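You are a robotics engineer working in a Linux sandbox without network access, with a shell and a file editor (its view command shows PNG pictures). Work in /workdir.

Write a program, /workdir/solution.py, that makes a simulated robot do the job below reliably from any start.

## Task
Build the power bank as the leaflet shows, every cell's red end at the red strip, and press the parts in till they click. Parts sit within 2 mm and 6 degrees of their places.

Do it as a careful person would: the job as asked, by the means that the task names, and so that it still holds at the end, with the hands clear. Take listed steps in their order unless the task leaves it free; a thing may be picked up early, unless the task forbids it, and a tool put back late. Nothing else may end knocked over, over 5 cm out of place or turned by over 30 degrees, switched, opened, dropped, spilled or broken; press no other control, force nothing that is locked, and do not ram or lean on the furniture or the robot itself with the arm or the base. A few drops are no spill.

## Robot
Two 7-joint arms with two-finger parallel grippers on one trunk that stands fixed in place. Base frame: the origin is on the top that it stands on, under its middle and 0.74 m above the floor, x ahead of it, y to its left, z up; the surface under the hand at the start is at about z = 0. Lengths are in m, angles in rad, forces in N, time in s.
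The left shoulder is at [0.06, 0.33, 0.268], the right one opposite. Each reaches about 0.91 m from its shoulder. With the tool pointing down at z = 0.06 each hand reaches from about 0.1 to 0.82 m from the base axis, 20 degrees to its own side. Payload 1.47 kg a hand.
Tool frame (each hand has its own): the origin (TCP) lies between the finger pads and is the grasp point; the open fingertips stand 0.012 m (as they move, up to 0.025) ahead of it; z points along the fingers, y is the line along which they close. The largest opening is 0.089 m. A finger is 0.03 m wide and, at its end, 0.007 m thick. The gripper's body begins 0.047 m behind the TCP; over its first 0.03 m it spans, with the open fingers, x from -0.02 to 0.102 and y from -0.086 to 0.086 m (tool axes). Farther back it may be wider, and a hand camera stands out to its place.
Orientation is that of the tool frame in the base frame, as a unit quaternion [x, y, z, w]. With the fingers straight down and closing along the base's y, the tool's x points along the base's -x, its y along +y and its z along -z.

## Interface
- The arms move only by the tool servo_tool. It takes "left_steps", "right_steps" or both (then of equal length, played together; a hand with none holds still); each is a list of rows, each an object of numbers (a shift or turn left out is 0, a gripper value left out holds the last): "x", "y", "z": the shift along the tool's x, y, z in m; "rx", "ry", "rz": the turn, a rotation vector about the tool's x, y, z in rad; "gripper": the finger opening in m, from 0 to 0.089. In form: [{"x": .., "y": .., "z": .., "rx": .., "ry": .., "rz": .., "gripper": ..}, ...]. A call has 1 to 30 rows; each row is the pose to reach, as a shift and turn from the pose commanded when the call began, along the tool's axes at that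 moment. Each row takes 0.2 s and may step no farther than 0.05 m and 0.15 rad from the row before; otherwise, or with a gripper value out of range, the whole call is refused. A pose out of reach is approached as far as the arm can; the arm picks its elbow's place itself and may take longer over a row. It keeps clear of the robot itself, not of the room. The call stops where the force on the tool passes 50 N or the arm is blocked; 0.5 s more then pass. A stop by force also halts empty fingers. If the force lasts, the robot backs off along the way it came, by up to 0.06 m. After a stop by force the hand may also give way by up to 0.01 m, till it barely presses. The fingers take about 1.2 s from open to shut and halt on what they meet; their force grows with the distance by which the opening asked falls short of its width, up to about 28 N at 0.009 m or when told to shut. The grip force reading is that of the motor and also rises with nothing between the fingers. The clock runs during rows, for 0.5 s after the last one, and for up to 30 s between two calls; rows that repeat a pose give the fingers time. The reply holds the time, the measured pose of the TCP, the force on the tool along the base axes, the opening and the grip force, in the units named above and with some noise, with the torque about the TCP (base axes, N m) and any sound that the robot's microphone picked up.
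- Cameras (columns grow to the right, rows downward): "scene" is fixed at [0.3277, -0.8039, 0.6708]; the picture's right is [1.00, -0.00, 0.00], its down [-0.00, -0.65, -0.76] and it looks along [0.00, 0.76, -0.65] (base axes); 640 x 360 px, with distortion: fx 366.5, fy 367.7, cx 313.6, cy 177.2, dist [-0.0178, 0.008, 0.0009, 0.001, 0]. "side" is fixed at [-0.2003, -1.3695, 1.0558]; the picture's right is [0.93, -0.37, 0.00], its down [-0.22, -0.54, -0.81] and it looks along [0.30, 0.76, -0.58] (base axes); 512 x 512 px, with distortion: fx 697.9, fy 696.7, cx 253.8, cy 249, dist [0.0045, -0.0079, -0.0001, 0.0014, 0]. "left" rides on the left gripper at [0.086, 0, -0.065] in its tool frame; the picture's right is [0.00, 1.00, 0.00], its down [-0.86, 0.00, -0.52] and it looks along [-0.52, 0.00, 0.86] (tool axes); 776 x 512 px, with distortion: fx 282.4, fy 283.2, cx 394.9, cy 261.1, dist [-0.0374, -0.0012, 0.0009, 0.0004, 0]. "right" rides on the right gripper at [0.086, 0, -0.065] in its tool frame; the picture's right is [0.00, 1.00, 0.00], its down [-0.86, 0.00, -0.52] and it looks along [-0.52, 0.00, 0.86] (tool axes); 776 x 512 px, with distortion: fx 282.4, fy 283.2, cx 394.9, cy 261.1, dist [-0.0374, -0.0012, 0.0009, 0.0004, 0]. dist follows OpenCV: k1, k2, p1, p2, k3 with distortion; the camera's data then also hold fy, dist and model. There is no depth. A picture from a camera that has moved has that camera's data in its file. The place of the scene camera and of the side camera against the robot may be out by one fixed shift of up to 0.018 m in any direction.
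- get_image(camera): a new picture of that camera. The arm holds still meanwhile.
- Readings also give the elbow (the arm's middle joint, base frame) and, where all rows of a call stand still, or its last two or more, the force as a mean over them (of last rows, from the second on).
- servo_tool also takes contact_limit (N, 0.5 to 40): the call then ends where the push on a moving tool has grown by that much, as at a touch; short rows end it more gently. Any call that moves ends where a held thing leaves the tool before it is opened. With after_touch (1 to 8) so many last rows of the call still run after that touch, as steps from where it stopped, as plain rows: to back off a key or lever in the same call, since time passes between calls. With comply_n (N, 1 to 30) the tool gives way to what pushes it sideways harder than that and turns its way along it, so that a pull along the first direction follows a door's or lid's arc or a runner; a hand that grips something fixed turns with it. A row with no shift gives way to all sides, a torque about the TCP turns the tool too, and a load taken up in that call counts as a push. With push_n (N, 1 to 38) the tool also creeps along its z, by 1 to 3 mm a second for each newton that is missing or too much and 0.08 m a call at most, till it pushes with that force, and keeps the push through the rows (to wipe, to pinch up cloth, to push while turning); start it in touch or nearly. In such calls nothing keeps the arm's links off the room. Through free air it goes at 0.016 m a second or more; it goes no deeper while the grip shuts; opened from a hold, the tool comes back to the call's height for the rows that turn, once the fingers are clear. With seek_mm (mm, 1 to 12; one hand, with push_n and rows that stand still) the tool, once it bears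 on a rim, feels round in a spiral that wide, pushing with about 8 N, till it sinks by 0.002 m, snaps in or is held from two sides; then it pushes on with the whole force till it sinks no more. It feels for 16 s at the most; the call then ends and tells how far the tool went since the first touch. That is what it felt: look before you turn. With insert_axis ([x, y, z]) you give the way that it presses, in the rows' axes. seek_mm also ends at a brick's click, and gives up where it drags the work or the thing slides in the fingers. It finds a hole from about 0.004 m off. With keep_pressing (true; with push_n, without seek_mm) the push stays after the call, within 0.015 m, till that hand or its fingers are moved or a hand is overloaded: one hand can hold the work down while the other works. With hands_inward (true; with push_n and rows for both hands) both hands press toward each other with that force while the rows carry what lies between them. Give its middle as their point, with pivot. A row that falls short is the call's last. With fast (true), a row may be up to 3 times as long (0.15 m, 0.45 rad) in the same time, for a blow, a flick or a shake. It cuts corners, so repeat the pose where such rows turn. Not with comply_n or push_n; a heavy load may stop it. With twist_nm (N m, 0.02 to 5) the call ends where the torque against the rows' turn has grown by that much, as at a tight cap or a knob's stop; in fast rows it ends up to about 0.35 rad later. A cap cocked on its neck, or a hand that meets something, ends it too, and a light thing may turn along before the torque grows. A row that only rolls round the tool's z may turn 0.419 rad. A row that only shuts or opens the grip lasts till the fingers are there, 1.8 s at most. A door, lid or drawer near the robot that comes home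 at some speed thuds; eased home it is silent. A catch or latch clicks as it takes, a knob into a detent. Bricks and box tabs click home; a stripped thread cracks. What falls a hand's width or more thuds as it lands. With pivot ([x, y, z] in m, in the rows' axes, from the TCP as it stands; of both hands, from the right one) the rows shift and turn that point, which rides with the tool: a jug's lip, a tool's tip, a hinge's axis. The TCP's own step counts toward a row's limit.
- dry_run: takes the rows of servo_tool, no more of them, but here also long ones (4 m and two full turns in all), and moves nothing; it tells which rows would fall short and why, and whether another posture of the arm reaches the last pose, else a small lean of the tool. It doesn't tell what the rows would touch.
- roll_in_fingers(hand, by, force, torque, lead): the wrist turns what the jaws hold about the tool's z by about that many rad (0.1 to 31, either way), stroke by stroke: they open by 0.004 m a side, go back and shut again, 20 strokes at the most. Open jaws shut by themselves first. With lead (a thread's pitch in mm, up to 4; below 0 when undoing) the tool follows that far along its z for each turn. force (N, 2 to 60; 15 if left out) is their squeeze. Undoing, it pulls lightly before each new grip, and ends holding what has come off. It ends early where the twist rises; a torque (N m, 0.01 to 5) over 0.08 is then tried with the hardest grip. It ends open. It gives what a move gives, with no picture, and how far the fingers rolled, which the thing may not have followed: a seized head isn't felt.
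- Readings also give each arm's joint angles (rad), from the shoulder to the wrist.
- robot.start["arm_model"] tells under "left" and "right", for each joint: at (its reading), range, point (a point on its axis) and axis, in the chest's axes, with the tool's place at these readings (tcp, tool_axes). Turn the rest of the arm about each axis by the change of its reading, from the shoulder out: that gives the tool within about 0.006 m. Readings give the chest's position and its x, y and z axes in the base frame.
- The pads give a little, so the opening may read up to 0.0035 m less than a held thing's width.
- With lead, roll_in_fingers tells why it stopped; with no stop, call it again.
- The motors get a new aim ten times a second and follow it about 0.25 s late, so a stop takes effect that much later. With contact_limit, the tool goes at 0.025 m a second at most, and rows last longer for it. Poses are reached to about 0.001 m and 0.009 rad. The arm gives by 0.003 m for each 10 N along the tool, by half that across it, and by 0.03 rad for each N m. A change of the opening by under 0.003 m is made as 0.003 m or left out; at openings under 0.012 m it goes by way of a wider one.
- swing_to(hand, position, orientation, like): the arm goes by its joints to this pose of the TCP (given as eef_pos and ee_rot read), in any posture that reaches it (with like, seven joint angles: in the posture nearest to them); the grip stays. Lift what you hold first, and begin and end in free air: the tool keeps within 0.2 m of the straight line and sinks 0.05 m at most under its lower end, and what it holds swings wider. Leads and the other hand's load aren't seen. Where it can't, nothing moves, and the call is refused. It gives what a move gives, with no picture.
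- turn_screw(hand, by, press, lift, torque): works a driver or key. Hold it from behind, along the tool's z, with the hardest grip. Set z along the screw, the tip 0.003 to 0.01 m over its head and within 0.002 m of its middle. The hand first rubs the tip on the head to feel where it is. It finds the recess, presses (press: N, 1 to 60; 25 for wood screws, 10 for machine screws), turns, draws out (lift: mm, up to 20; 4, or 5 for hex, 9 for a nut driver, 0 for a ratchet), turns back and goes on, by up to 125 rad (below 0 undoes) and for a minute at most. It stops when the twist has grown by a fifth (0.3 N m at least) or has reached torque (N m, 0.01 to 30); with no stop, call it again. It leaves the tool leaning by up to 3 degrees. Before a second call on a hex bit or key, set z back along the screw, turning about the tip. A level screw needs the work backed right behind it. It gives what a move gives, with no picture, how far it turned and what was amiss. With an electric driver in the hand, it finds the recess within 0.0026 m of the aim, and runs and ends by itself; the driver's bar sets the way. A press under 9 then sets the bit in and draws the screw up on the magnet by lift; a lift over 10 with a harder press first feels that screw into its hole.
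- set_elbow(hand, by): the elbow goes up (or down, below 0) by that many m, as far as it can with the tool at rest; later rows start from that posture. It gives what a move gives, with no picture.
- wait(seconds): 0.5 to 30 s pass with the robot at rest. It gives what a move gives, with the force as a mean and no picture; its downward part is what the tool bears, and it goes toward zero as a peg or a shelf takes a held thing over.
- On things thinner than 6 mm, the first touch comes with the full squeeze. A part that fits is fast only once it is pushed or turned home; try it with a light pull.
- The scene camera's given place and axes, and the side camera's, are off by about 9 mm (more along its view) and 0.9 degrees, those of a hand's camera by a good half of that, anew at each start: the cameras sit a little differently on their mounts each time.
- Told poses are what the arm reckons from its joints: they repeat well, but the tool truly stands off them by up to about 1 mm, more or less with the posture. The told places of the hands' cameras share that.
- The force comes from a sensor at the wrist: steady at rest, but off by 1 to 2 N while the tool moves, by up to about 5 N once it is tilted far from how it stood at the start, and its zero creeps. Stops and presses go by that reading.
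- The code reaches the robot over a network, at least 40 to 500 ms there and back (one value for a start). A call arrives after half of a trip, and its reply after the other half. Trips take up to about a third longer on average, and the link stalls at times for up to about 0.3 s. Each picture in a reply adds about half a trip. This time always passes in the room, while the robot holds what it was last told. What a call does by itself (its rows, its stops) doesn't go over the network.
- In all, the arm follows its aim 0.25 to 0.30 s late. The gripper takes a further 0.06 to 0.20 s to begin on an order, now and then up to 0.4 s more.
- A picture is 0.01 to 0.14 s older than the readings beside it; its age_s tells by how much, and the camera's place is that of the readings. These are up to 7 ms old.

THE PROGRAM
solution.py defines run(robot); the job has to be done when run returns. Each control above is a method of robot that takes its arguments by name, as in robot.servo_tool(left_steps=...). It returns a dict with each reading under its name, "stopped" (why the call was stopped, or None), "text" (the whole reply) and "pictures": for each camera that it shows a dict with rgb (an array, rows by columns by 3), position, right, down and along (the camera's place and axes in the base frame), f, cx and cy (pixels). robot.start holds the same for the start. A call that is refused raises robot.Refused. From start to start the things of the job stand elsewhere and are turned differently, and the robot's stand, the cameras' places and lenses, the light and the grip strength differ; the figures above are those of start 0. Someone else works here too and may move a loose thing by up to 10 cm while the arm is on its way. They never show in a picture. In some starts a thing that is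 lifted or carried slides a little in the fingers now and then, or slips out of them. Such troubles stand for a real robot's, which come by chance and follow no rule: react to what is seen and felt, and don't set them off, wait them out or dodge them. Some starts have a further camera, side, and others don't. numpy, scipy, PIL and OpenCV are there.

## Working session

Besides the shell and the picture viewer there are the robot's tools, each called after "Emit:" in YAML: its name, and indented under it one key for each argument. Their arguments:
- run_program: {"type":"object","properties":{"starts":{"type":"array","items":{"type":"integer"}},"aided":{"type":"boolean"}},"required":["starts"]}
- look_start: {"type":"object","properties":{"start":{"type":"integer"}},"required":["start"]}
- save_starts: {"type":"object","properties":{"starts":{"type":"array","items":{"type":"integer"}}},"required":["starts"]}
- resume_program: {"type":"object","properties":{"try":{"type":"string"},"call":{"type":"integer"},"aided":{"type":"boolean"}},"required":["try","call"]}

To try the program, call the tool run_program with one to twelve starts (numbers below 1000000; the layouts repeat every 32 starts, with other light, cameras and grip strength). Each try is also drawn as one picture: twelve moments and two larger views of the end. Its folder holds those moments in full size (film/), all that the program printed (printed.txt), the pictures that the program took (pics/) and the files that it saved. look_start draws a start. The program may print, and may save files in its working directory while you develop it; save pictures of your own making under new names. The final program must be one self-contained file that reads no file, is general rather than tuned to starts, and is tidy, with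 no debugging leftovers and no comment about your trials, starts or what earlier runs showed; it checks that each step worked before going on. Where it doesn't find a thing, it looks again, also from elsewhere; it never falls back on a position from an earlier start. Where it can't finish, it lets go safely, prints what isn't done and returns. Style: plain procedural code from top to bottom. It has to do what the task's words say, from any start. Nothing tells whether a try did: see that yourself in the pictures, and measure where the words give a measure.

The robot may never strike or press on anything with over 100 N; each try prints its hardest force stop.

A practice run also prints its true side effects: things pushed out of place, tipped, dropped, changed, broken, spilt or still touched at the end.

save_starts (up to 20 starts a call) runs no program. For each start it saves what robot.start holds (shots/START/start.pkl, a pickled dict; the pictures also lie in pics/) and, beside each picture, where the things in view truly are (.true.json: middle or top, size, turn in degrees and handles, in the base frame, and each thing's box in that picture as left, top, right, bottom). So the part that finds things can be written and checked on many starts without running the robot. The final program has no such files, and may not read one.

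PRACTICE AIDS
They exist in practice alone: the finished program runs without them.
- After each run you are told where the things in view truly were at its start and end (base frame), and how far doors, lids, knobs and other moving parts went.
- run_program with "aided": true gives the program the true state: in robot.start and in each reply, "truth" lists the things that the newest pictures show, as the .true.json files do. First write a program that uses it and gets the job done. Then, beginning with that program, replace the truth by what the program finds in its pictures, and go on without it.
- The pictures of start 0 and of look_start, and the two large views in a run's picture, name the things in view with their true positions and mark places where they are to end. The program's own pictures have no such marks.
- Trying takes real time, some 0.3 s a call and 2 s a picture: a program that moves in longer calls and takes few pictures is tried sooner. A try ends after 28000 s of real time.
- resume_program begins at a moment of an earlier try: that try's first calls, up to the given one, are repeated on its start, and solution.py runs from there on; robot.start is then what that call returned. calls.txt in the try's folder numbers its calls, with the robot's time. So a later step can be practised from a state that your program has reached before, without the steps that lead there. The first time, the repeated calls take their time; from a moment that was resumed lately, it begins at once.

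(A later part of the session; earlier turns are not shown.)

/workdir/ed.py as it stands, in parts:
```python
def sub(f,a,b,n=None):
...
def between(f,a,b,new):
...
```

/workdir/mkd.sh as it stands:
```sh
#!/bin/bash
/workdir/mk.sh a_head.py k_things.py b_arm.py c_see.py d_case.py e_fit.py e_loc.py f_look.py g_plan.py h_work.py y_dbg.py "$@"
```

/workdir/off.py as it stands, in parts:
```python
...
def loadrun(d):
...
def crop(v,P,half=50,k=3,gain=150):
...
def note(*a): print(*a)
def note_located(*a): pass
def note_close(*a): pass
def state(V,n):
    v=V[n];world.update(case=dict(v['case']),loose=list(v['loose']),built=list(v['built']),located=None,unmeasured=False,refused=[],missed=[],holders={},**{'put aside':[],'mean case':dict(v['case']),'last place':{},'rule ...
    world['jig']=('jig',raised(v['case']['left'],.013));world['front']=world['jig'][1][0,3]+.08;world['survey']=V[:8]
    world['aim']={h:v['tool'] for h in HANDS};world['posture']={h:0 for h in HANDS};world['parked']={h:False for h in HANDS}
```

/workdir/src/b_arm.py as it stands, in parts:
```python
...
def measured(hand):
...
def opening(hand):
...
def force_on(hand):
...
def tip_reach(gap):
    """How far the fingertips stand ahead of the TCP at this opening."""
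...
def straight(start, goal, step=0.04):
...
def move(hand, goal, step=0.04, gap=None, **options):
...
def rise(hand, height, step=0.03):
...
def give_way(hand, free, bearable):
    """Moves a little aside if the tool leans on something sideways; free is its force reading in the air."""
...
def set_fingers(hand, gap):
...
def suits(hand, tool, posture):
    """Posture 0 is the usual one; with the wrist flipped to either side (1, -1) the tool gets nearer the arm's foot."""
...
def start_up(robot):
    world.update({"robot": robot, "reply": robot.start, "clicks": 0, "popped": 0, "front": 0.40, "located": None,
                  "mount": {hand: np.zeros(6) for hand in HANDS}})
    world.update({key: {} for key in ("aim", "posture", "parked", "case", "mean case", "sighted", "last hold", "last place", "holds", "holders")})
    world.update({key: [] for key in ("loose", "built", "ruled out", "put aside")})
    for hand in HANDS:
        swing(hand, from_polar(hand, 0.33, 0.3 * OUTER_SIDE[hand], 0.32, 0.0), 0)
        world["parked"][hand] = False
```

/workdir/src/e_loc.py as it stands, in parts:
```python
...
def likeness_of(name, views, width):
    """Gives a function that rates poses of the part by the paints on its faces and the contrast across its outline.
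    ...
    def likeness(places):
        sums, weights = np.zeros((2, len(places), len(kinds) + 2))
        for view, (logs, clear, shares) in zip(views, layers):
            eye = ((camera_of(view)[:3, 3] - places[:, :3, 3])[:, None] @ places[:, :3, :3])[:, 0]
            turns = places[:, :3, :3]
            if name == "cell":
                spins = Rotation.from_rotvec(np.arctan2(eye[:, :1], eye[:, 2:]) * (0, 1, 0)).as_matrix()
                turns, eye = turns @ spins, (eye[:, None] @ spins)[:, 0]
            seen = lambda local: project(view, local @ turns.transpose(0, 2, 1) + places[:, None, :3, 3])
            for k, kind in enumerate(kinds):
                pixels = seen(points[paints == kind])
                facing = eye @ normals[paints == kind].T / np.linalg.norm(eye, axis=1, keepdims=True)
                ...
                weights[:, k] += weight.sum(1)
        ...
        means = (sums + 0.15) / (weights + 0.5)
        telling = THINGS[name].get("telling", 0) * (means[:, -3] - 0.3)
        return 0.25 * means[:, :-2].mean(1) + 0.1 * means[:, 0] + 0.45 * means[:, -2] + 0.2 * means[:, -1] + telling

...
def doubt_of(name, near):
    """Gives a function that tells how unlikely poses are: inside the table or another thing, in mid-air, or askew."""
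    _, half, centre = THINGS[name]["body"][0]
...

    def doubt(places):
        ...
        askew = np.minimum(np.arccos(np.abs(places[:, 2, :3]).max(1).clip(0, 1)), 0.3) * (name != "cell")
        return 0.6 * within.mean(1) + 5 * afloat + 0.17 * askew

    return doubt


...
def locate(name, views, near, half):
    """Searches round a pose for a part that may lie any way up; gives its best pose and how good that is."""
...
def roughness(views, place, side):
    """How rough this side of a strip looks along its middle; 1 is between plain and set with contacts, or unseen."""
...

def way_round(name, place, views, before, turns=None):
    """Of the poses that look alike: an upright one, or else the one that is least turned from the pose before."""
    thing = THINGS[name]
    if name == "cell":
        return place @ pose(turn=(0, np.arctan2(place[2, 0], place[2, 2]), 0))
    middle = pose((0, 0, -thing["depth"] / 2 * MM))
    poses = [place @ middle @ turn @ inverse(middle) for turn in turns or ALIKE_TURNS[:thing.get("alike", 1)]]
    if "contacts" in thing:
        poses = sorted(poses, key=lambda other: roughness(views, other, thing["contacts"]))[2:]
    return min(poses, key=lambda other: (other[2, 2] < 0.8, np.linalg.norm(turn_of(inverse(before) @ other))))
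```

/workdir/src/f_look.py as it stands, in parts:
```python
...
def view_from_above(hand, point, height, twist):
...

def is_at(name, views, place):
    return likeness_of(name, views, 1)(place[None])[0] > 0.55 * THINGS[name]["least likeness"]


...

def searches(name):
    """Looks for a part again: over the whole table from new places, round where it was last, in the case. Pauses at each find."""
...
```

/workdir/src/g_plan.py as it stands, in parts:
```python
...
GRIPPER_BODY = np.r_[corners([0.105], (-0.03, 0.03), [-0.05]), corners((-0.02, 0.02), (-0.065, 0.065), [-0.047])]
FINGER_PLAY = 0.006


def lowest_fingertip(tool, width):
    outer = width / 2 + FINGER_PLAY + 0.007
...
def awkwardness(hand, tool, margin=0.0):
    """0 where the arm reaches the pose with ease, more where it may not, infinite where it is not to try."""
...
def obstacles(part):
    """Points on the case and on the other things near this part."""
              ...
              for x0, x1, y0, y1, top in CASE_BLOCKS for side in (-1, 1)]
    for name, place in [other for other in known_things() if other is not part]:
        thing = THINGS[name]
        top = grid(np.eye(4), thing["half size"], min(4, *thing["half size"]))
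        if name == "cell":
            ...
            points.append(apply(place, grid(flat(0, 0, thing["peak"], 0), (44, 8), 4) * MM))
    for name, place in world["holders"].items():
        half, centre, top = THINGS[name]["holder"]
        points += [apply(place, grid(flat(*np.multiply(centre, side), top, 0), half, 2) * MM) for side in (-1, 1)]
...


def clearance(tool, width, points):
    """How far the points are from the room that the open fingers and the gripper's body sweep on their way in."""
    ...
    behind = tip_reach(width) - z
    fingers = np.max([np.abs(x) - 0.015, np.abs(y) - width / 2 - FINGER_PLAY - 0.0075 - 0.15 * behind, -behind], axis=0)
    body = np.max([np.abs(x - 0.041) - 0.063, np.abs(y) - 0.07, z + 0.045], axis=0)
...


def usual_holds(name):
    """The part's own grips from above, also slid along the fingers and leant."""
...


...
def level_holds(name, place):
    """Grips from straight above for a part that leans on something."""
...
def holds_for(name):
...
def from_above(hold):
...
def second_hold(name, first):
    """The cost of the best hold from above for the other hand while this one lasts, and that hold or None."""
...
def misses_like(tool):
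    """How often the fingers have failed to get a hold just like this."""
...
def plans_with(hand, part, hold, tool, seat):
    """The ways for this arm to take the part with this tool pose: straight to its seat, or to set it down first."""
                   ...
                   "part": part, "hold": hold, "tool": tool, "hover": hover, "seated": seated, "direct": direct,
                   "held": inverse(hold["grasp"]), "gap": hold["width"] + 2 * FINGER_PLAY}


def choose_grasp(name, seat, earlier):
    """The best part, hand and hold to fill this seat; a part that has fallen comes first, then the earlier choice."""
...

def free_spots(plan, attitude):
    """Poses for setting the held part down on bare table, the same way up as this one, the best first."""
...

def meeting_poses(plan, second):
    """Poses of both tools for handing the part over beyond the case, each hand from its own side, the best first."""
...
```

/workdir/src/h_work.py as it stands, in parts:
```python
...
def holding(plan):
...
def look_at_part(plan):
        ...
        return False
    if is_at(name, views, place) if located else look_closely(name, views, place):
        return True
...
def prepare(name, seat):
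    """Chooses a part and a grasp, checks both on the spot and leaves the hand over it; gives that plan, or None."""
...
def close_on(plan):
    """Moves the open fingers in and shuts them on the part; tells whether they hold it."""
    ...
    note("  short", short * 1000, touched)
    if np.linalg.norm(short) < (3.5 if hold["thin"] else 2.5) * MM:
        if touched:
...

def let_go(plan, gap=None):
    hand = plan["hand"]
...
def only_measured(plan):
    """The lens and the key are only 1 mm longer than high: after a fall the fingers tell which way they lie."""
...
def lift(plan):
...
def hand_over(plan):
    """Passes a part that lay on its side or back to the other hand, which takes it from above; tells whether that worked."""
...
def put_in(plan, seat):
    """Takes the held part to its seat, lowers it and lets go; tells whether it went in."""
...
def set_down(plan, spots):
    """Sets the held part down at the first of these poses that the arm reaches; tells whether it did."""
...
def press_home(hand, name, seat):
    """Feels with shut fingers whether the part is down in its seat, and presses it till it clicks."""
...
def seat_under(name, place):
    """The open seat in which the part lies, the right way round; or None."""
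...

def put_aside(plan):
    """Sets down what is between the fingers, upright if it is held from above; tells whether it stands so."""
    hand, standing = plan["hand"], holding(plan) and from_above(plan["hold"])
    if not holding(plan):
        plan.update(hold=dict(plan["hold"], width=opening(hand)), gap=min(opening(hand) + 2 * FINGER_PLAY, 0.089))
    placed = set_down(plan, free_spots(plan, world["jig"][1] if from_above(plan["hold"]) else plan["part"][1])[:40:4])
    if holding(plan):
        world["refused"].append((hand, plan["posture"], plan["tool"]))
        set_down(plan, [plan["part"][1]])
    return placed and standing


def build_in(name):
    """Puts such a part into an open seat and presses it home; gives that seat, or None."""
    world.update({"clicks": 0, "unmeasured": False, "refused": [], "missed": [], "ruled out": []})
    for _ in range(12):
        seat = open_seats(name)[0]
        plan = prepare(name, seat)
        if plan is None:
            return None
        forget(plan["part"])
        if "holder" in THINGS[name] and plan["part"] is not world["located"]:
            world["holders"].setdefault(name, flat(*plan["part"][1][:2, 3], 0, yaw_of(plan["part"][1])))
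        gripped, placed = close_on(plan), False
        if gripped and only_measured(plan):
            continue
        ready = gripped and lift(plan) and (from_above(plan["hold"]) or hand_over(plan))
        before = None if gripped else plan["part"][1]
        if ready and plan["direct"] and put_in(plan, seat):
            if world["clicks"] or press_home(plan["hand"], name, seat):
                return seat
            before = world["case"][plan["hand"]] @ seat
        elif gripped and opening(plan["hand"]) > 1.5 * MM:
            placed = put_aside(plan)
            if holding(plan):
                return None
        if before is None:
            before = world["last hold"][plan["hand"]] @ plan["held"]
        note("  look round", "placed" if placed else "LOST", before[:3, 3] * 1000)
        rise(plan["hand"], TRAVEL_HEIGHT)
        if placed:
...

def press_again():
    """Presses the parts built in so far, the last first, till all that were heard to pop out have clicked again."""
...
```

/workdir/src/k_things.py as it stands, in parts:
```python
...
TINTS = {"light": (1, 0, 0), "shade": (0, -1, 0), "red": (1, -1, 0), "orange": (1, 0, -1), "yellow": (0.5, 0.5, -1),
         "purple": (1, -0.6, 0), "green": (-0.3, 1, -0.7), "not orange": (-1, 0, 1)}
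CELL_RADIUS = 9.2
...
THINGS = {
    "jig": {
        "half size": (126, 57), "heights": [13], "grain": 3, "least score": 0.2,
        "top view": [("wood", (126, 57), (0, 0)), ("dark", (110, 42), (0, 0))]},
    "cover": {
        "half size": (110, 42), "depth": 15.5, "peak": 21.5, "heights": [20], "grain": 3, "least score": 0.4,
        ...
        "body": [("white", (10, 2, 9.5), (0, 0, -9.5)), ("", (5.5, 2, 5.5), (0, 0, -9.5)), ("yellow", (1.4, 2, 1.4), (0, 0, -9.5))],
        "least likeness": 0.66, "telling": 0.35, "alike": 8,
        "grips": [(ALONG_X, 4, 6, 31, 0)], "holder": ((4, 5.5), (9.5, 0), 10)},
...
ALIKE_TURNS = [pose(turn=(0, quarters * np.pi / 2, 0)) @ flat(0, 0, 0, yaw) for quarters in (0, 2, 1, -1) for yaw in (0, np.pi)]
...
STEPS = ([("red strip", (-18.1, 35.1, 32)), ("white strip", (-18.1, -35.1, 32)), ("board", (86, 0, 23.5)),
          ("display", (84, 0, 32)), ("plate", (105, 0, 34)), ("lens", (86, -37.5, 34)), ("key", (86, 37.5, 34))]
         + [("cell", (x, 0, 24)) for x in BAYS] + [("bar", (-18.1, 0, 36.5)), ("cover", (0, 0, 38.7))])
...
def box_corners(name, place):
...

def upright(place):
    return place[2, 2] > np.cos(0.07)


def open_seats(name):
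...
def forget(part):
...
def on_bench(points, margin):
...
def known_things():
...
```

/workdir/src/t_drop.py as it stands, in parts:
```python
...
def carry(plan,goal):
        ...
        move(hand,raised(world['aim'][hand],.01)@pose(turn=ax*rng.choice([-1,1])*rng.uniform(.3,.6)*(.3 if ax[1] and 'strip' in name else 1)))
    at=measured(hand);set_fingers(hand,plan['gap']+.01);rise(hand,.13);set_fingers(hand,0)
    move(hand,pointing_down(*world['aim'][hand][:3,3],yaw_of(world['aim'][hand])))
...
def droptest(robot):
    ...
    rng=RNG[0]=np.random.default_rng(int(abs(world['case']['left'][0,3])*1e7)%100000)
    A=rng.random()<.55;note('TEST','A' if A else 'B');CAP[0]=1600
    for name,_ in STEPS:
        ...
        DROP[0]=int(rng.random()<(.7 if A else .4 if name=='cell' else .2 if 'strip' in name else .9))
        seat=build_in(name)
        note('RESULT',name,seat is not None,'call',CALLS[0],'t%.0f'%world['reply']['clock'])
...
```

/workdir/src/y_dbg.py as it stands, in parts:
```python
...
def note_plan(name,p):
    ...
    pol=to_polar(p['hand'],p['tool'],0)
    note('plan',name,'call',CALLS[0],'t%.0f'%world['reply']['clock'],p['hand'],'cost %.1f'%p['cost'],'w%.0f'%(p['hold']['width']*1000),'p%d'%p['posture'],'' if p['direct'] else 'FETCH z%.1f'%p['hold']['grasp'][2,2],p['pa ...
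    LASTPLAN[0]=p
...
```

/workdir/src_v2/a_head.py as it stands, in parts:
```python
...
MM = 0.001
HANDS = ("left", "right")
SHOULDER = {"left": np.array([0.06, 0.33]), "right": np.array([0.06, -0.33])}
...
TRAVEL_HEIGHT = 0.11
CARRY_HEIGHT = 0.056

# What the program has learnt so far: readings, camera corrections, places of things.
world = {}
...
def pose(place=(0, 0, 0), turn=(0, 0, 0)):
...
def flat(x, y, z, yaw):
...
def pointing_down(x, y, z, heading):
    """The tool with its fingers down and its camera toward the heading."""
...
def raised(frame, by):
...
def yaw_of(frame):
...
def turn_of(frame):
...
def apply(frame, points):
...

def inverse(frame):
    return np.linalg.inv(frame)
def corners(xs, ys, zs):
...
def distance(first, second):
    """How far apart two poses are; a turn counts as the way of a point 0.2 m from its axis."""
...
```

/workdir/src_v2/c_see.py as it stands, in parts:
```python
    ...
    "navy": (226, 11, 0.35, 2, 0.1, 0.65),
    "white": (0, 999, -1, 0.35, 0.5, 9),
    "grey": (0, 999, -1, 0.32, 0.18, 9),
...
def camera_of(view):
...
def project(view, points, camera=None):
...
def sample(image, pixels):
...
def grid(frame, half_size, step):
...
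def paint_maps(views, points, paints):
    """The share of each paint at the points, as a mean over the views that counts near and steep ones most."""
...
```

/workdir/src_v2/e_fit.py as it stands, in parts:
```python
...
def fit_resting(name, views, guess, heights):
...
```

View /workdir/v/m1.png

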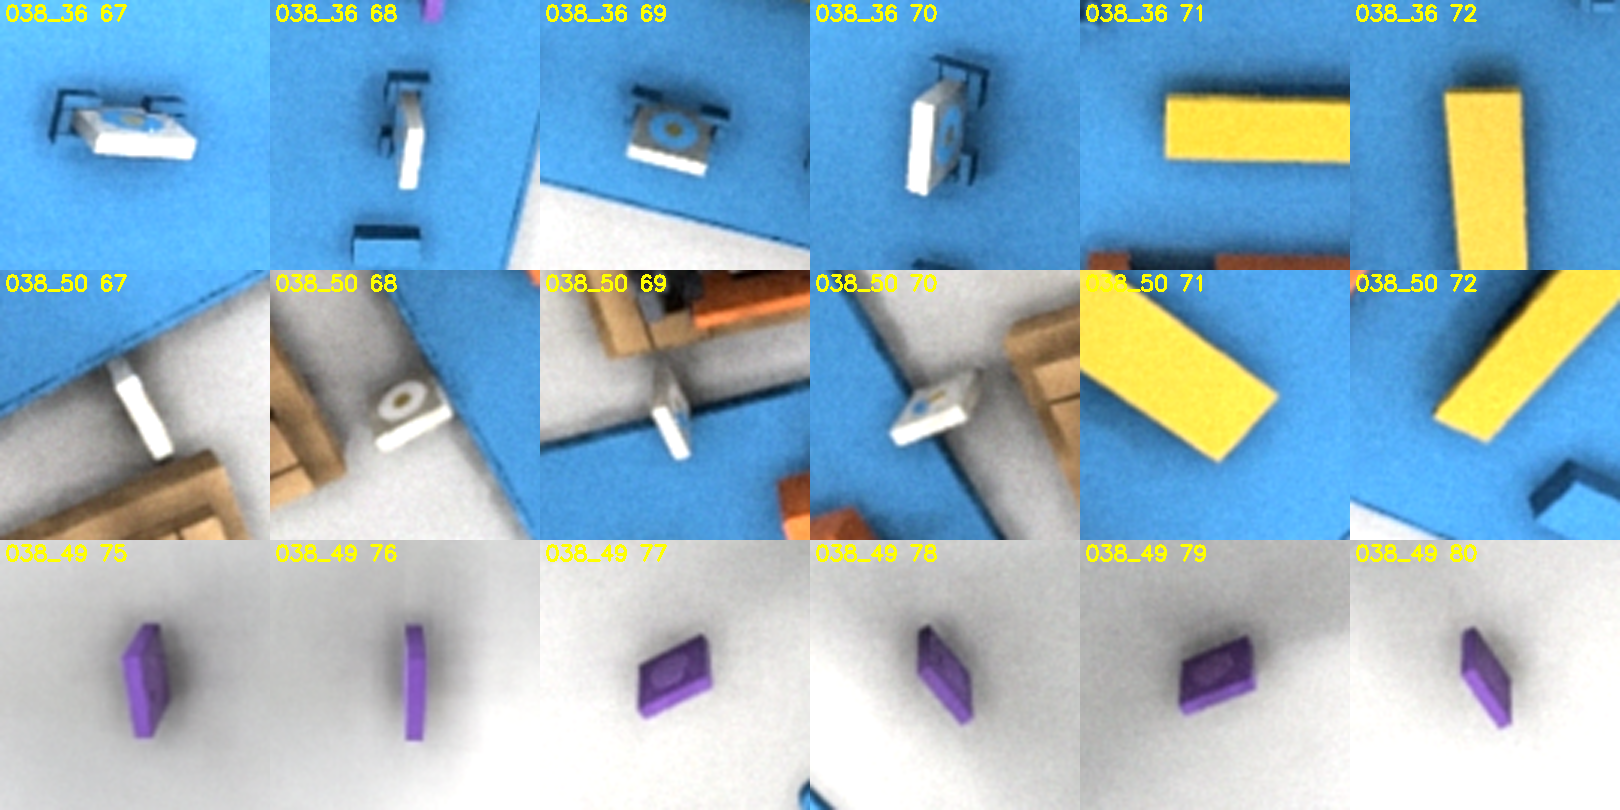

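```bash
cd /workdir && export OMP_NUM_THREADS=1; grep -n "view 8[0-3] \|mv 45[0-9] " runs/038_start49/log.txt | cut -c1-150; cat > t12.py <<'E'
from off import *
V=loadrun('runs/038_start49');state(V,82)
v=V[82];P=v['plan']['part'][1];print(P[:3,3]*1000,np.round(P[:3,:3],2))
print(likeness_of('key',[v],1)(P[None]))
im,f=crop(v,P,45,4,255);im=np.ascontiguousarray(im)
for p in project(v,box_corners('key',P)): cv2.circle(im,tuple(f(p).astype(int)),2,(0,255,0),-1)
cv2.imwrite('v/m1.png',im)
for tint in ((1,-.6,0),(.5,-1,.5),(.7,-1,.3)):
    TINTS['purple']=tint
    for vs in (V[75:77],V[77:81]):
        Q,s=fit_resting('key',vs,flat(.1605,-.0635,0,-np.pi/2),[19]);print(tint,Q[:3,3]*1000,np.degrees(yaw_of(Q)),s)
E
python3 t12.py
```

```text
482: view 80 left key
487: view 81 left key
496: mv 450 l t879 at [160.7 -63.1  72.7] miss [ 0.7  0.3 -0.4 -0.9  0.2  0.3] F [-0.2  0.3  0.1] op 31.8    q 2.4 0.1 -1.1 2.5 0.2 0.6 1.1
498: mv 451 l t881 at [160.3 -64.  110.4] miss [ 0.1 -0.7  0.4 -2.7  0.2  0.2] F [-0.5  0.   0.4] op 31.8    q 2.5 -0.1 -1.1 2.4 -0.1 0.7 1.3
499: mv 453 l t888 at [244.5 646.7 203.4] miss [-0.4 -0.1 -0.4 -0.2 -3.7  3.2] F [-0.4  0.6 -0.1] op 31.8    q 0.6 -0.8 -1.3 2.1 -0.7 1.6 0.8
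500: mv 454 l t890 at [102.9 687.9 219.4] miss [-0.5  0.5 -0.6 -3.4 -1.2 -1.2] F [-0.5  0.4  0. ] op 31.8    q 0.3 -0.9 -1.3 2.0 -0.7 1.8 0.7
501: mv 456 r t897 at [160.1 -63.6 122.2] miss [ 0.  -0.2 -0.5 -2.6 -1.4 -0.4] F [ 0.7 -1.1  0.2] op 59.6    q 0.3 -0.8 1.0 2.8 0.7 1.0 -0.9
502: mv 457 r t898 at [160.1 -63.2 122.6] miss [ 0.   0.2 -0.1 -2.6 -1.4 -0.4] F [ 1.2 -0.9  0. ] op 59.6    q 0.3 -0.8 1.0 2.8 0.7 1.0 -0.9
503: view 82 right key
508: view 83 left key
[160.1 -63.   18.8] [[-0.  1. -0.]
 [-1. -0. -0.]
 [-0. -0.  1.]]
[0.3]
(1, -0.6, 0) [161.7 -63.5  18.6] -90.22082888067976 0.22916666666666666
(1, -0.6, 0) [160.1 -63.3  18.7] -89.9094172078333 0.375
(0.5, -1, 0.5) [162.  -64.4  17.6] -89.52864511940177 0.875
(0.5, -1, 0.5) [160.1 -63.4  18.1] -89.85135697274576 0.9791666666666666
(0.7, -1, 0.3) [162.  -64.4  17.6] -89.48031933426284 0.875
(0.7, -1, 0.3) [160.1 -63.4  18.1] -89.84211472933124 0.9375
```

View /workdir/v/m1.png

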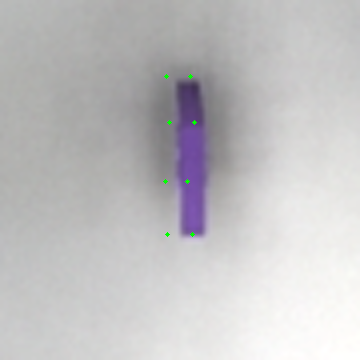

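```bash
cd /workdir && cp -r src src_v3 && cat > e2.py <<'E'
from ed import *
sub('k_things.py','"purple": (1, -0.6, 0)','"purple": (0.5, -1, 0.5)')
sub('c_see.py','''    "white": (0, 999''','''    "blue": (205, 13, 0.35, 2, 0.3, 9),
    "white": (0, 999''')
# ---- locate
sub('e_loc.py','''        telling = THINGS[name].get("telling", 0) * (means[:, -3] - 0.3)''','''        telling = THINGS[name].get("telling", 0) * (np.minimum(means[:, -3], 1.5 * means[:, 0]) - 0.3)''')
sub('e_loc.py','''how unlikely poses are: inside the table or another thing, in mid-air, or askew."""''','''how unlikely poses are: inside something, in mid-air, askew, or where grips met nothing."""''')
sub('e_loc.py','''        return 0.6 * within.mean(1) + 5 * afloat + 0.17 * askew
''','''        empty = sum((np.abs(apply_each(inverse(places), tips) / MM - centre) < np.add(half, 9)).all(-1) for tips in world["empty"])
        return 0.6 * within.mean(1) + 5 * afloat + 0.17 * askew + 0.05 * empty
''')
sub('a_head.py','''def inverse(frame):''','''def apply_each(frames, point):
    return frames[:, :3, :3] @ point + frames[:, :3, 3]


def inverse(frame):''')
sub('e_loc.py','''            eye = ((camera_of(view)[:3, 3] - places[:, :3, 3])[:, None] @ places[:, :3, :3])[:, 0]
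            turns = places[:, :3, :3]
''','''            eye, turns = apply_each(inverse(places), camera_of(view)[:3, 3]), places[:, :3, :3]
''')
between('e_loc.py','def way_round(',None,'''def way_round(name, place, views, before, turns=None):
    """Of the poses that look alike: an upright one, or else the one that is least turned from the pose before."""
    thing = THINGS[name]
    if name == "cell":
        return place @ pose(turn=(0, np.arctan2(place[2, 0], place[2, 2]), 0))

    def doubt(other):
        rough = np.clip(roughness(views, other, thing["contacts"]), 0.6, 2) if "contacts" in thing else 0
        return 4 * (other[2, 2] < 0.8) + np.linalg.norm(turn_of(inverse(before) @ other)) - 2.8 * rough

    return min((turned(name, place, turn) for turn in turns or ALIKE_TURNS[:thing.get("alike", 1)]), key=doubt)


def fit_upright(name, views, place):
    """Fits the rims of a part that is about upright; if it stands in a slot, it seemed higher than it is."""
    thing = THINGS[name]
    if not upright(place, 0.5 if min(thing["half size"]) < 3 else 0.07):
        return place, 0.0
    fine, support = fit_resting(name, views, place, place[2, 3] / MM - np.arange(-2, thing["depth"], 3))
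    note_close(name, 0, [(fine, support)])
    return fine, support


''')
sub('k_things.py','''def upright(place):
    return place[2, 2] > np.cos(0.07)
''','''def upright(place, within=0.07):
    return place[2, 2] > np.cos(within)


def turned(name, place, turn):
    """The part's pose after a turn about its middle."""
    middle = pose((0, 0, -THINGS[name]["depth"] / 2 * MM))
    return place @ middle @ turn @ inverse(middle)
''')
between('f_look.py','def is_at(','def searches(','''def still_there(part, views):
    """Checks the place of a part that was seen all round, and mends it by a little."""
    name, place = part
    shifts = corners(range(-4, 5), range(-4, 5), [0]) * MM
    places = np.array([pose(shift) @ place for shift in shifts])
    rated = likeness_of(name, views, 1)(places) - 40 * np.linalg.norm(shifts, axis=1)
    note("  still there", shifts[rated.argmax()] * 1000, "%.2f" % rated.max())
    place[:] = places[rated.argmax()]
    return rated.max() > 0.55 * THINGS[name]["least likeness"]


def look_round(name, before, lenience=0.0):
    """Views a place from four sides and searches it for a part that lies any way up; tells whether it found one."""
    thing, near, least = THINGS[name], before, THINGS[name]["least likeness"] - lenience
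    last = world["last place"].setdefault(name, before)
    for _ in range(3):
        hand = min(HANDS, key=lambda hand: abs(np.linalg.norm(near[:2, 3] - SHOULDER[hand]) - 0.4) + 0.1 * world["parked"][hand])
        bearing = np.arctan2(*(near[:2, 3] - SHOULDER[hand])[::-1])
        views = [view_from_above(hand, apply(flat(*near[:3, 3], bearing + twist), (0.04, 0, 0)), 0.12, twist)
                 for twist in (-2.3, -0.8, 0.8, 2.3)]
        place, likeness = locate(name, views, near, 0.16)
        note_located(name, place, likeness)
        if likeness < least - 0.1:
            return False
        if np.linalg.norm(place[:2, 3] - near[:2, 3]) < 0.06:
            break
        near = place
    place = way_round(name, place, views, last)
    fine, support = fit_upright(name, views, place)
    if support > (0.6 if distance(fine, place) < 0.008 else 0.75):
        place = way_round(name, fine, views, last, ALIKE_TURNS[:min(thing.get("alike", 1), 2)])
    if likeness < least and support < 0.75:
        return False
    world["located"], world["unmeasured"] = (name, place), thing.get("alike") == 8
    world["loose"].append(world["located"])
    return True


''')
sub('h_work.py','is_at(name, views, place) if located','still_there(plan["part"], views) if located')
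# ---- planning
sub('g_plan.py','''FINGER_PLAY = 0.006
''','''FINGER_PLAY = 0.006
# The room left between the part and each open finger, with its drawback.
PLAYS = [(FINGER_PLAY, 0), (0.004, 1), (0.0022, 3)]
''')
sub('g_plan.py','''    for name, place in [other for other in known_things() if other is not part]:
        thing = THINGS[name]
''','''    others = [other for other in known_things() if other is not part]
    for name, place in others:
        thing = THINGS[name]
''')
sub('g_plan.py','''    for name, place in world["holders"].items():
''','''    in_use = {name: flat(*place[:2, 3], 0, yaw_of(place)) for name, place in others if "holder" in THINGS[name]}
    for name, place in {**in_use, **world["holders"]}.items():
''')
sub('g_plan.py','def clearance(tool, width, points):','def clearance(tool, width, points, play=FINGER_PLAY):')
sub('g_plan.py','np.abs(y) - width / 2 - FINGER_PLAY - 0.0075','np.abs(y) - width / 2 - play - 0.0075')
sub('g_plan.py','''def usual_holds(name):''','''def crowding(tool, width, points):
    """The cost of the things in the fingers' way, the room in mm that is left, and the play that makes the best of it."""
    choices = []
    for play, drawback in PLAYS:
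        room = clearance(tool, width, points, play) / MM
        choices.append((drawback + 1.5 * max(2 - room, 0) + 3 * max(-room, 0), room, play))
        if room > 2:
            break
    return min(choices)


def usual_holds(name):''')
between('g_plan.py','def choose_grasp(','def free_spots(','''def grasps_of(part):
    """The holds that suit the way in which the part lies, the simplest first: each with its cost and its tool pose."""
    name, place = part
    ground = np.clip(box_corners(*part)[:, 2].min(), 0, 4 * MM)
    leaning = np.abs(place[2, :3]).max() < 0.97 and name not in ("cell", "cover")
    for hold in sorted(holds_for(name) + (level_holds(name, place) if leaning else []), key=lambda hold: hold["cost"]):
        tool = place @ pose(turn=(0, hold["spin"], 0)) @ hold["grasp"]
        too_low = ground + MM - lowest_fingertip(tool, hold["width"])
        if tool[2, 2] < -0.75 and too_low < (5 if hold["thin"] else 2) * MM:
            yield hold, hold["cost"] + max(too_low / MM - 2, 0) + 8 * misses_like(tool), raised(tool, max(too_low, 0))


def choose_grasp(name, seat, earlier):
    """The best part, hand and hold to fill this seat; a part that has fallen comes first, then the earlier choice."""
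    best = {"cost": np.inf}
    for part in [part for part in world["loose"] if part[0] == name]:
        others, located = obstacles(part), part is world["located"]
        for hold, cost, tool in grasps_of(part):
            if hold["cost"] + 20 * (not located) >= best["cost"]:
                break
            crowded, room, play = crowding(tool, hold["width"], others)
            cost += crowded + (15 * (world["unmeasured"] and hold["width"] < 18 * MM) if located else 20)
            if not from_above(hold) and cost < best["cost"]:
                cost += second_hold(name, hold)[0]
            for hand in HANDS:
                effort = cost + 0.3 * min(distance(world["aim"][hand], tool) / 0.15, 3)
                effort += earlier is not None and (hand != earlier["hand"] or distance(tool, earlier["tool"]) > 0.05)
                effort += awkwardness(hand, tool) if effort < best["cost"] else 0
                for plan in plans_with(hand, part, hold, tool, seat) if effort < best["cost"] else ():
                    plan.update(cost=plan["cost"] + effort, room=room, gap=hold["width"] + 2 * play)
                    best = min(best, plan, key=lambda plan: plan["cost"])
    return best if best["cost"] < np.inf else None


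def way_out(part):
    """The shift over free ground after which the fingers get round the part best."""
    name, place = part
    _, half, centre = THINGS[name]["body"][0]
    box, points = box_corners(*part), obstacles(part)
    points = np.r_[points[points[:, 2] > box[:, 2].min() - 3 * MM], [(0, 0, -1)]]
    walls = points[points[:, 2] > box[:, 2].min() + 2.5 * MM] * (1, 1, 0) + (0, 0, box[:, 2].mean())
    overlap = lambda shift: (half - np.abs(apply(inverse(place), walls - shift) / MM - centre)).min(1).max(initial=0)
    grasps, choices = list(grasps_of(part))[:60], []
    heading = np.arctan2(*place[1::-1, np.argmin(np.abs(place[2, :3]))])
    for angle in heading + np.arange(16) * np.pi / 8:
        for length in range(8, 70, 6):
            shift = np.array([np.cos(angle), np.sin(angle), 0]) * length * MM
            if overlap(shift) > overlap(0 * shift) + 1.5 and length > 8:
                break
            costs = [hold["cost"] + 1.5 * max(5 - clearance(pose(shift) @ tool, hold["width"], points) / MM, 0) for hold, _, tool in grasps]
            choices.append((min(costs) + 0.04 * length + 3 * overlap(shift), shift))
    return min(choices, key=lambda choice: choice[0])[1]


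''')
sub('g_plan.py','''"held": inverse(hold["grasp"]), "gap": hold["width"] + 2 * FINGER_PLAY}''','''"held": inverse(hold["grasp"])}''')
between('g_plan.py','def free_spots(','def meeting_poses(','''def free_spots(plan, attitude, near, grounds):
    """Poses for setting the held part down on ground of these paints, the same way up as this one, the best first."""
    hand, name, step = plan["hand"], plan["part"][0], 0.006
    resting = pose((*-attitude[:2, 3], -box_corners(name, attitude)[:, 2].min())) @ attitude
    points = grid(flat(0.28, world["jig"][1][1, 3], 0, 0), (0.24, 0.54), step)
    bare = (paint_maps(world["survey"], points, grounds).sum(0) > 0.6) & on_bench(points, 0.02)
    for other, place in [world["jig"], *world["loose"], *world["holders"].items()]:
        bare &= (np.abs(apply(inverse(place), points)[..., :2]) / MM > np.maximum(THINGS[other]["half size"], 15)).any(-1)
    room = cv2.distanceTransform(np.pad(bare, 1).astype(np.uint8), cv2.DIST_L2, 5)[1:-1, 1:-1] * step
    footprint, spots = grid(np.eye(4), THINGS[name]["half size"], min(THINGS[name]["half size"])) * MM, []
    for point in points[::4, ::4][room[::4, ::4] > 0.02]:
        for turn in (0, np.pi / 2, -np.pi / 2, np.pi):
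            spot = flat(*point[:2], 0, 0.95 * turn) @ resting
            space, tool = sample(room, (apply(spot, footprint) - points[0, 0])[..., :2] / step).min(), spot @ inverse(plan["held"])
            if space > 0.012 and np.linalg.norm(point) > 0.17 and suits(hand, tool, plan["posture"]):
                spots.append((near(tool) + max(0.04 - space, 0) / 0.005 + 0.4 * abs(turn), spot))
    return [spot for cost, spot in sorted(spots, key=lambda spot: spot[0]) if cost < np.inf]


''')
sub('g_plan.py','attitude, near, grounds):','attitude, grounds, drawback):');sub('g_plan.py','spots.append((near(tool)','spots.append((drawback(tool)')
# ---- work
between('h_work.py','''    if np.linalg.norm(short) < (3.5''','def let_go(','''    shut = np.linalg.norm(short) < (3.5 if hold["thin"] else 2.5) * MM
    if shut:
        if touched:
            move(hand, measured(hand) @ pose((0, 0, tip_reach(plan["gap"]) - tip_reach(hold["width"]))))
        set_fingers(hand, 0)
        plan["held"] = pose(apply(inverse(measured(hand)), tool[:3, 3]) * (1, 0, not (touched and hold["thin"]))) @ plan["held"]
    if shut and holding(plan):
        return True
    note("  MISSED op %.1f" % (opening(hand) / MM))
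    world["missed"].append(tool)
    if opening(hand) < 1.5 * MM:
        world["empty"].append(apply(tool, (0, 0, 0.022)))
    let_go(plan)
    return False


def drag_clear(plan):
    """Sets the shut fingers on a part that they can't get round, and slides it to where there is more room."""
    hand, box, shift = plan["hand"], box_corners(*plan["part"]), way_out(plan["part"])
    tool = pointing_down(*box[:, :2].mean(0), box[:, 2].max() + tip_reach(0), yaw_of(plan["tool"]))
    set_fingers(hand, 0)
    move(hand, raised(tool, 0.05), 0.02)
    move(hand, raised(tool, 0.02), 0.01)
    free = force_on(hand)
    move(hand, raised(tool, -0.5 * np.ptp(box[:, 2]) - 3 * MM), 0.002, contact_limit=3)
    start = world["aim"][hand]
    note("  drag", shift * 1000, "touch %.1f" % ((start[2, 3] - tool[2, 3]) / MM))
    for spot in straight(start, pose(shift) @ start, 0.003) if start[2, 3] < tool[2, 3] + 3 * MM else ():
        here = raised(spot, world["aim"][hand][2, 3] - spot[2, 3])
        if not play(hand, [here], push_n=5) or np.linalg.norm((force_on(hand) - free)[:2]) > 10:
            break
    give_way(hand, free, 4)
    rise(hand, tool[2, 3] + 0.02, 0.006)


''')
between('h_work.py','def put_aside(','def press_again(','''def put_aside(plan):
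    """Sets down what is between the fingers, if it can on the table and upright; tells whether it stands so."""
    hand, standing, jig = plan["hand"], holding(plan) and from_above(plan["hold"]), world["jig"][1]
    if not holding(plan):
        plan.update(hold=dict(plan["hold"], width=opening(hand)))
    plan["gap"] = min(opening(hand) + 2 * FINGER_PLAY, 0.089)
    handy = lambda tool: awkwardness(hand, tool, 0.08) + 3 * np.linalg.norm(tool[:2, 3] - jig[:2, 3])
    placed = set_down(plan, free_spots(plan, jig if from_above(plan["hold"]) else plan["part"][1], ["white"], handy)[:40:4])
    if holding(plan):
        world["refused"].append((hand, plan["posture"], plan["tool"]))
        near = lambda tool: 60 * distance(tool, world["aim"][hand])
        set_down(plan, free_spots(plan, measured(hand) @ plan["held"], ["white", "blue"], near)[:12] + [plan["part"][1]])
    if holding(plan):
        move(hand, raised(world["aim"][hand], -world["aim"][hand][2, 3]), 0.003, contact_limit=3)
        let_go(plan)
    return placed and standing


def take_to_seat(plan, seat):
    """Takes the gripped part into its seat and presses it home, or else puts it aside; tells how that ended."""
    if lift(plan) and (from_above(plan["hold"]) or hand_over(plan)) and plan["direct"] and put_in(plan, seat):
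        return "home" if world["clicks"] or press_home(plan["hand"], plan["part"][0], seat) else "loose"
    return "aside" if opening(plan["hand"]) > 1.5 * MM and put_aside(plan) else "loose"


def find_again(name, hand, before):
    """Looks for a part that is not where it should be; gives the seat if it lies in one and can be pressed home."""
    note("  look round LOST", before[:3, 3] * 1000)
    seat = seat_under(*world["located"]) if look_round(name, before) else None
    if seat is not None and (world["clicks"] or press_home(hand, name, seat)):
        forget(world["located"])
        return seat
    if seat is not None and name == "bar":
        # Its two faces look alike, but it only clicks the right way up.
        world["located"][1][:] = turned(name, world["located"][1], pose(turn=(np.pi, 0, 0)))
    return None


def build_in(name):
    """Puts such a part into an open seat and presses it home; gives that seat, or None."""
    world.update({"clicks": 0, "unmeasured": False, "last place": {}, "refused": [], "missed": [], "empty": [], "ruled out": []})
    misses, dragged = 0, False
    for _ in range(ATTEMPTS):
        seat = open_seats(name)[0]
        plan = prepare(name, seat)
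        if plan is None:
            return None
        part, before, outcome = plan["part"], plan["part"][1], "loose"
        fallen = part is world["located"]
        if "holder" in THINGS[name] and not fallen:
            world["holders"].setdefault(name, flat(*before[:2, 3], 0, yaw_of(before)))
        dragged = misses > 1 or (fallen and plan["room"] < -0.5 and not dragged)
        if dragged:
            drag_clear(plan)
        forget(part)
        gripped = not dragged and close_on(plan)
        misses = 0 if dragged or gripped else misses + 1
        if gripped:
            if only_measured(plan):
                continue
            outcome = take_to_seat(plan, seat)
            before = world["last place"][name] = world["last hold"][plan["hand"]] @ plan["held"]
        if outcome == "home":
            return seat
        rise(plan["hand"], TRAVEL_HEIGHT)
        if outcome == "aside":
            note("  placed", before[:3, 3] * 1000)
            world["put aside"].append(name)
            world["loose"].append((name, flat(*before[:2, 3], THINGS[name]["depth"] * MM, yaw_of(before))))
        elif (seat := find_again(name, plan["hand"], before)) is not None:
            return seat
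    return None


''')
sub('a_head.py','CARRY_HEIGHT = 0.056\n','CARRY_HEIGHT = 0.056\nATTEMPTS = 20\n')
sub('b_arm.py','"last hold", "last place", ','"last hold", ')
sub('y_dbg.py',"""'p%d'%p['posture'],""","""'room %.1f gap %.0f'%(p['room'],p['gap']*1000),'p%d'%p['posture'],""")
s=open('off.py').read().replace("'ruled out':[]","'ruled out':[],'empty':[]");open('off.py','w').write(s)
E
python3 e2.py && ./mkd.sh t_drop.py && python3 undef.py; python3 --version
```

```text
1916 ../solution.py
unused []
Python 3.13.15
```

```bash
cd /workdir && export OMP_NUM_THREADS=1; sed -i 's/plan\["room"\] < -0.5/plan["room"] < -1/' src/h_work.py; cat > t12.py <<'E'
from off import *
import off
def note_close(name,h,f): print('   close',f[0][0][:3,3]*1000,'%.0f s%.2f'%(np.degrees(yaw_of(f[0][0])),f[0][1]))
def note_located(name,P,s): print('   located %.2f'%s,apply(P,np.array(THINGS[name]['body'][0][2])*MM)*1000,'tilt %.0f'%np.degrees(np.arccos(P[2,2])))
src=open('src/f_look.py').read()+open('src/e_loc.py').read();exec(src)
for r,n,name,bef in [('54',38,'white strip',(284,-201,80)),('55',34,'white strip',(350,-264,70)),('56',25,'red strip',(471,594,73)),('53',25,'red strip',(402,83,84)),('51',35,'white strip',(285,-2,84)),('36',67,'lens',(245,-378,75)),('50',67,'lens',(288,-241,85))]:
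    V=loadrun('runs/038_start'+r);state(V,n);W=itertools.cycle(V[n:n+4])
    view_from_above=lambda *a: next(W)
    pl=V[n]['plan'];B=flat(*np.array(bef)*MM,yaw_of(pl['part'][1]));world['holders']={name:flat(*pl['part'][1][:2,3],0,yaw_of(pl['part'][1]))}
    print(r,name,'yaw before %.0f'%np.degrees(yaw_of(B)));t=time.time()
    if not look_round(name,B): print('  not found');continue
    P=world['located'][1];print('   ->',P[:3,3]*1000,'yaw %.0f tilt %.0f'%(np.degrees(yaw_of(P)),np.degrees(np.arccos(P[2,2]))),'seat',seat_under(name,P) is not None,'%.1fs'%(time.time()-t))
    if 'strip' in name: print('   rough',[round(roughness(V[n:n+4],P,s),1) for s in (THINGS[name]['contacts'],-THINGS[name]['contacts'])])
    t=time.time();p=choose_grasp(name,open_seats(name)[0],None);print('   plan cost %.1f room %.1f gap %.0f w%.0f'%(p['cost'],p['room'],p['gap']*1e3,p['hold']['width']*1e3),p['hold']['grasp'][:3,3]*1000,'%.1fs'%(time.time()-t))
    t=time.time();print('   out',way_out(world['located'])*1000,'%.1fs'%(time.time()-t))
E
python3 t12.py
```

```text
54 white strip yaw before -89
   located 0.75 [ 284.5 -201.8   38.2] tilt 179
   close [ 284.8 -201.5   31.8] -90 s1.00
   -> [ 284.8 -201.5   31.8] yaw -90 tilt 0 seat True 8.2s
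   rough [np.float32(1.8), np.float32(0.8)]
   plan cost 20.7 room -1.7 gap 16 w4 [ 0.   0.  21.4] 0.1s
   out [-26.  -0.   0.] 1.0s
55 white strip yaw before -90
   located 0.62 [ 350.8 -263.8    9.1] tilt 174
   close [ 351.7 -263.9   16.6] -91 s0.93
   -> [ 351.7 -263.9   16.6] yaw -91 tilt nan seat False 8.5s
   rough [np.float32(1.8), np.float32(1.1)]
   plan cost 1.1 room 8.4 gap 16 w4 [ 0.   0.  18.9] 0.0s
   out [-0.1 -8.   0. ] 0.9s
56 red strip yaw before -97
   located 0.67 [472.  593.2  13.1] tilt 169
   close [471.  593.1  20.1] -97 s0.99
   -> [471.  593.1  20.1] yaw -97 tilt 0 seat False 8.0s
   rough [np.float32(1.7), 1.0]
   plan cost 5.6 room 0.4 gap 8 w4 [ 0.   0.  18.9] 0.0s
   out [  8.6 -11.    0. ] 0.3s
53 red strip yaw before -90
   located 0.93 [384.8  85.8   6.1] tilt 90
   -> [376.3  85.8   6.1] yaw -90 tilt 90 seat False 6.5s
   rough [1.0, np.float32(0.4)]
   plan cost 19.6 room -0.3 gap 29 w17 [-96.5  24.   -8.5] 0.1s
   out [-0.2 38.   0. ] 0.1s
51 white strip yaw before -90
   located 0.96 [298.4  -1.7  29.4] tilt 90
   -> [306.9  -1.7  29.3] yaw -90 tilt 90 seat False 6.4s
   rough [1.0, np.float32(0.2)]
   plan cost 21.8 room -1.7 gap 29 w17 [ 63.8 -24.   -8.5] 0.1s
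   out [14. -0.  0.] 0.2s
36 lens yaw before -70
   located 0.66 [ 244.1 -378.1   14. ] tilt 180
   close [ 243.8 -378.7   22.6] -70 s0.95
   -> [ 243.8 -378.7   22.6] yaw -70 tilt 0 seat False 5.7s
   plan cost 10.0 room 6.6 gap 32 w20 [ 0.   0.  19.3] 0.0s
   out [-8.   0.3  0. ] 1.0s
50 lens yaw before -87
   located 0.68 [ 273.6 -269.2   10. ] tilt 178
   close [ 273.1 -269.7   19.8] -85 s0.97
   -> [ 273.1 -269.7   19.8] yaw -85 tilt 0 seat False 5.3s
   plan cost 12.2 room 2.5 gap 28 w20 [ 0.   0.  21.8] 0.0s
   out [ 0.7 -8.   0. ] 1.7s/workdir/t12.py:12: RuntimeWarning: invalid value encountered in arccos
  P=world['located'][1];print('   ->',P[:3,3]*1000,'yaw %.0f tilt %.0f'%(np.degrees(yaw_of(P)),np.degrees(np.arccos(P[2,2]))),'seat',seat_under(name,P) is not None,'%.1fs'%(time.time()-t))
```

```bash
cd /workdir && cat > e2.py <<'E'
from ed import *
sub('e_loc.py','- 2.8 * rough','- 4 * rough')
sub('k_things.py','"least likeness": 0.66, "telling"','"least likeness": 0.63, "telling"')
sub('t_drop.py',"""    at=measured(hand);""","""    if name=='bar':
        move(hand,raised(world['aim'][hand],.05));move(hand,world['aim'][hand]@pose(turn=(rng.choice([-1,1])*rng.uniform(.9,1.2),0,0)))
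    at=measured(hand);""")
between('t_drop.py',"    A=rng.random()","        seat=build_in","""    A=rng.random()<.6;note('TEST','A' if A else 'B');CAP[0]=2000;TILT[0]=.5
    for name,_ in STEPS:
        if A and name in('cell','bar','cover','board','display') or not A and name in('board','display','plate','lens','key','cover'): continue
        DROP[0]=int(rng.random()<(.8 if A else 0 if name=='cell' else .5 if 'strip' in name else 1))
""")
E
python3 e2.py && ./mkd.sh t_drop.py && python3 undef.py
```

```text
1918 ../solution.py
unused []
```

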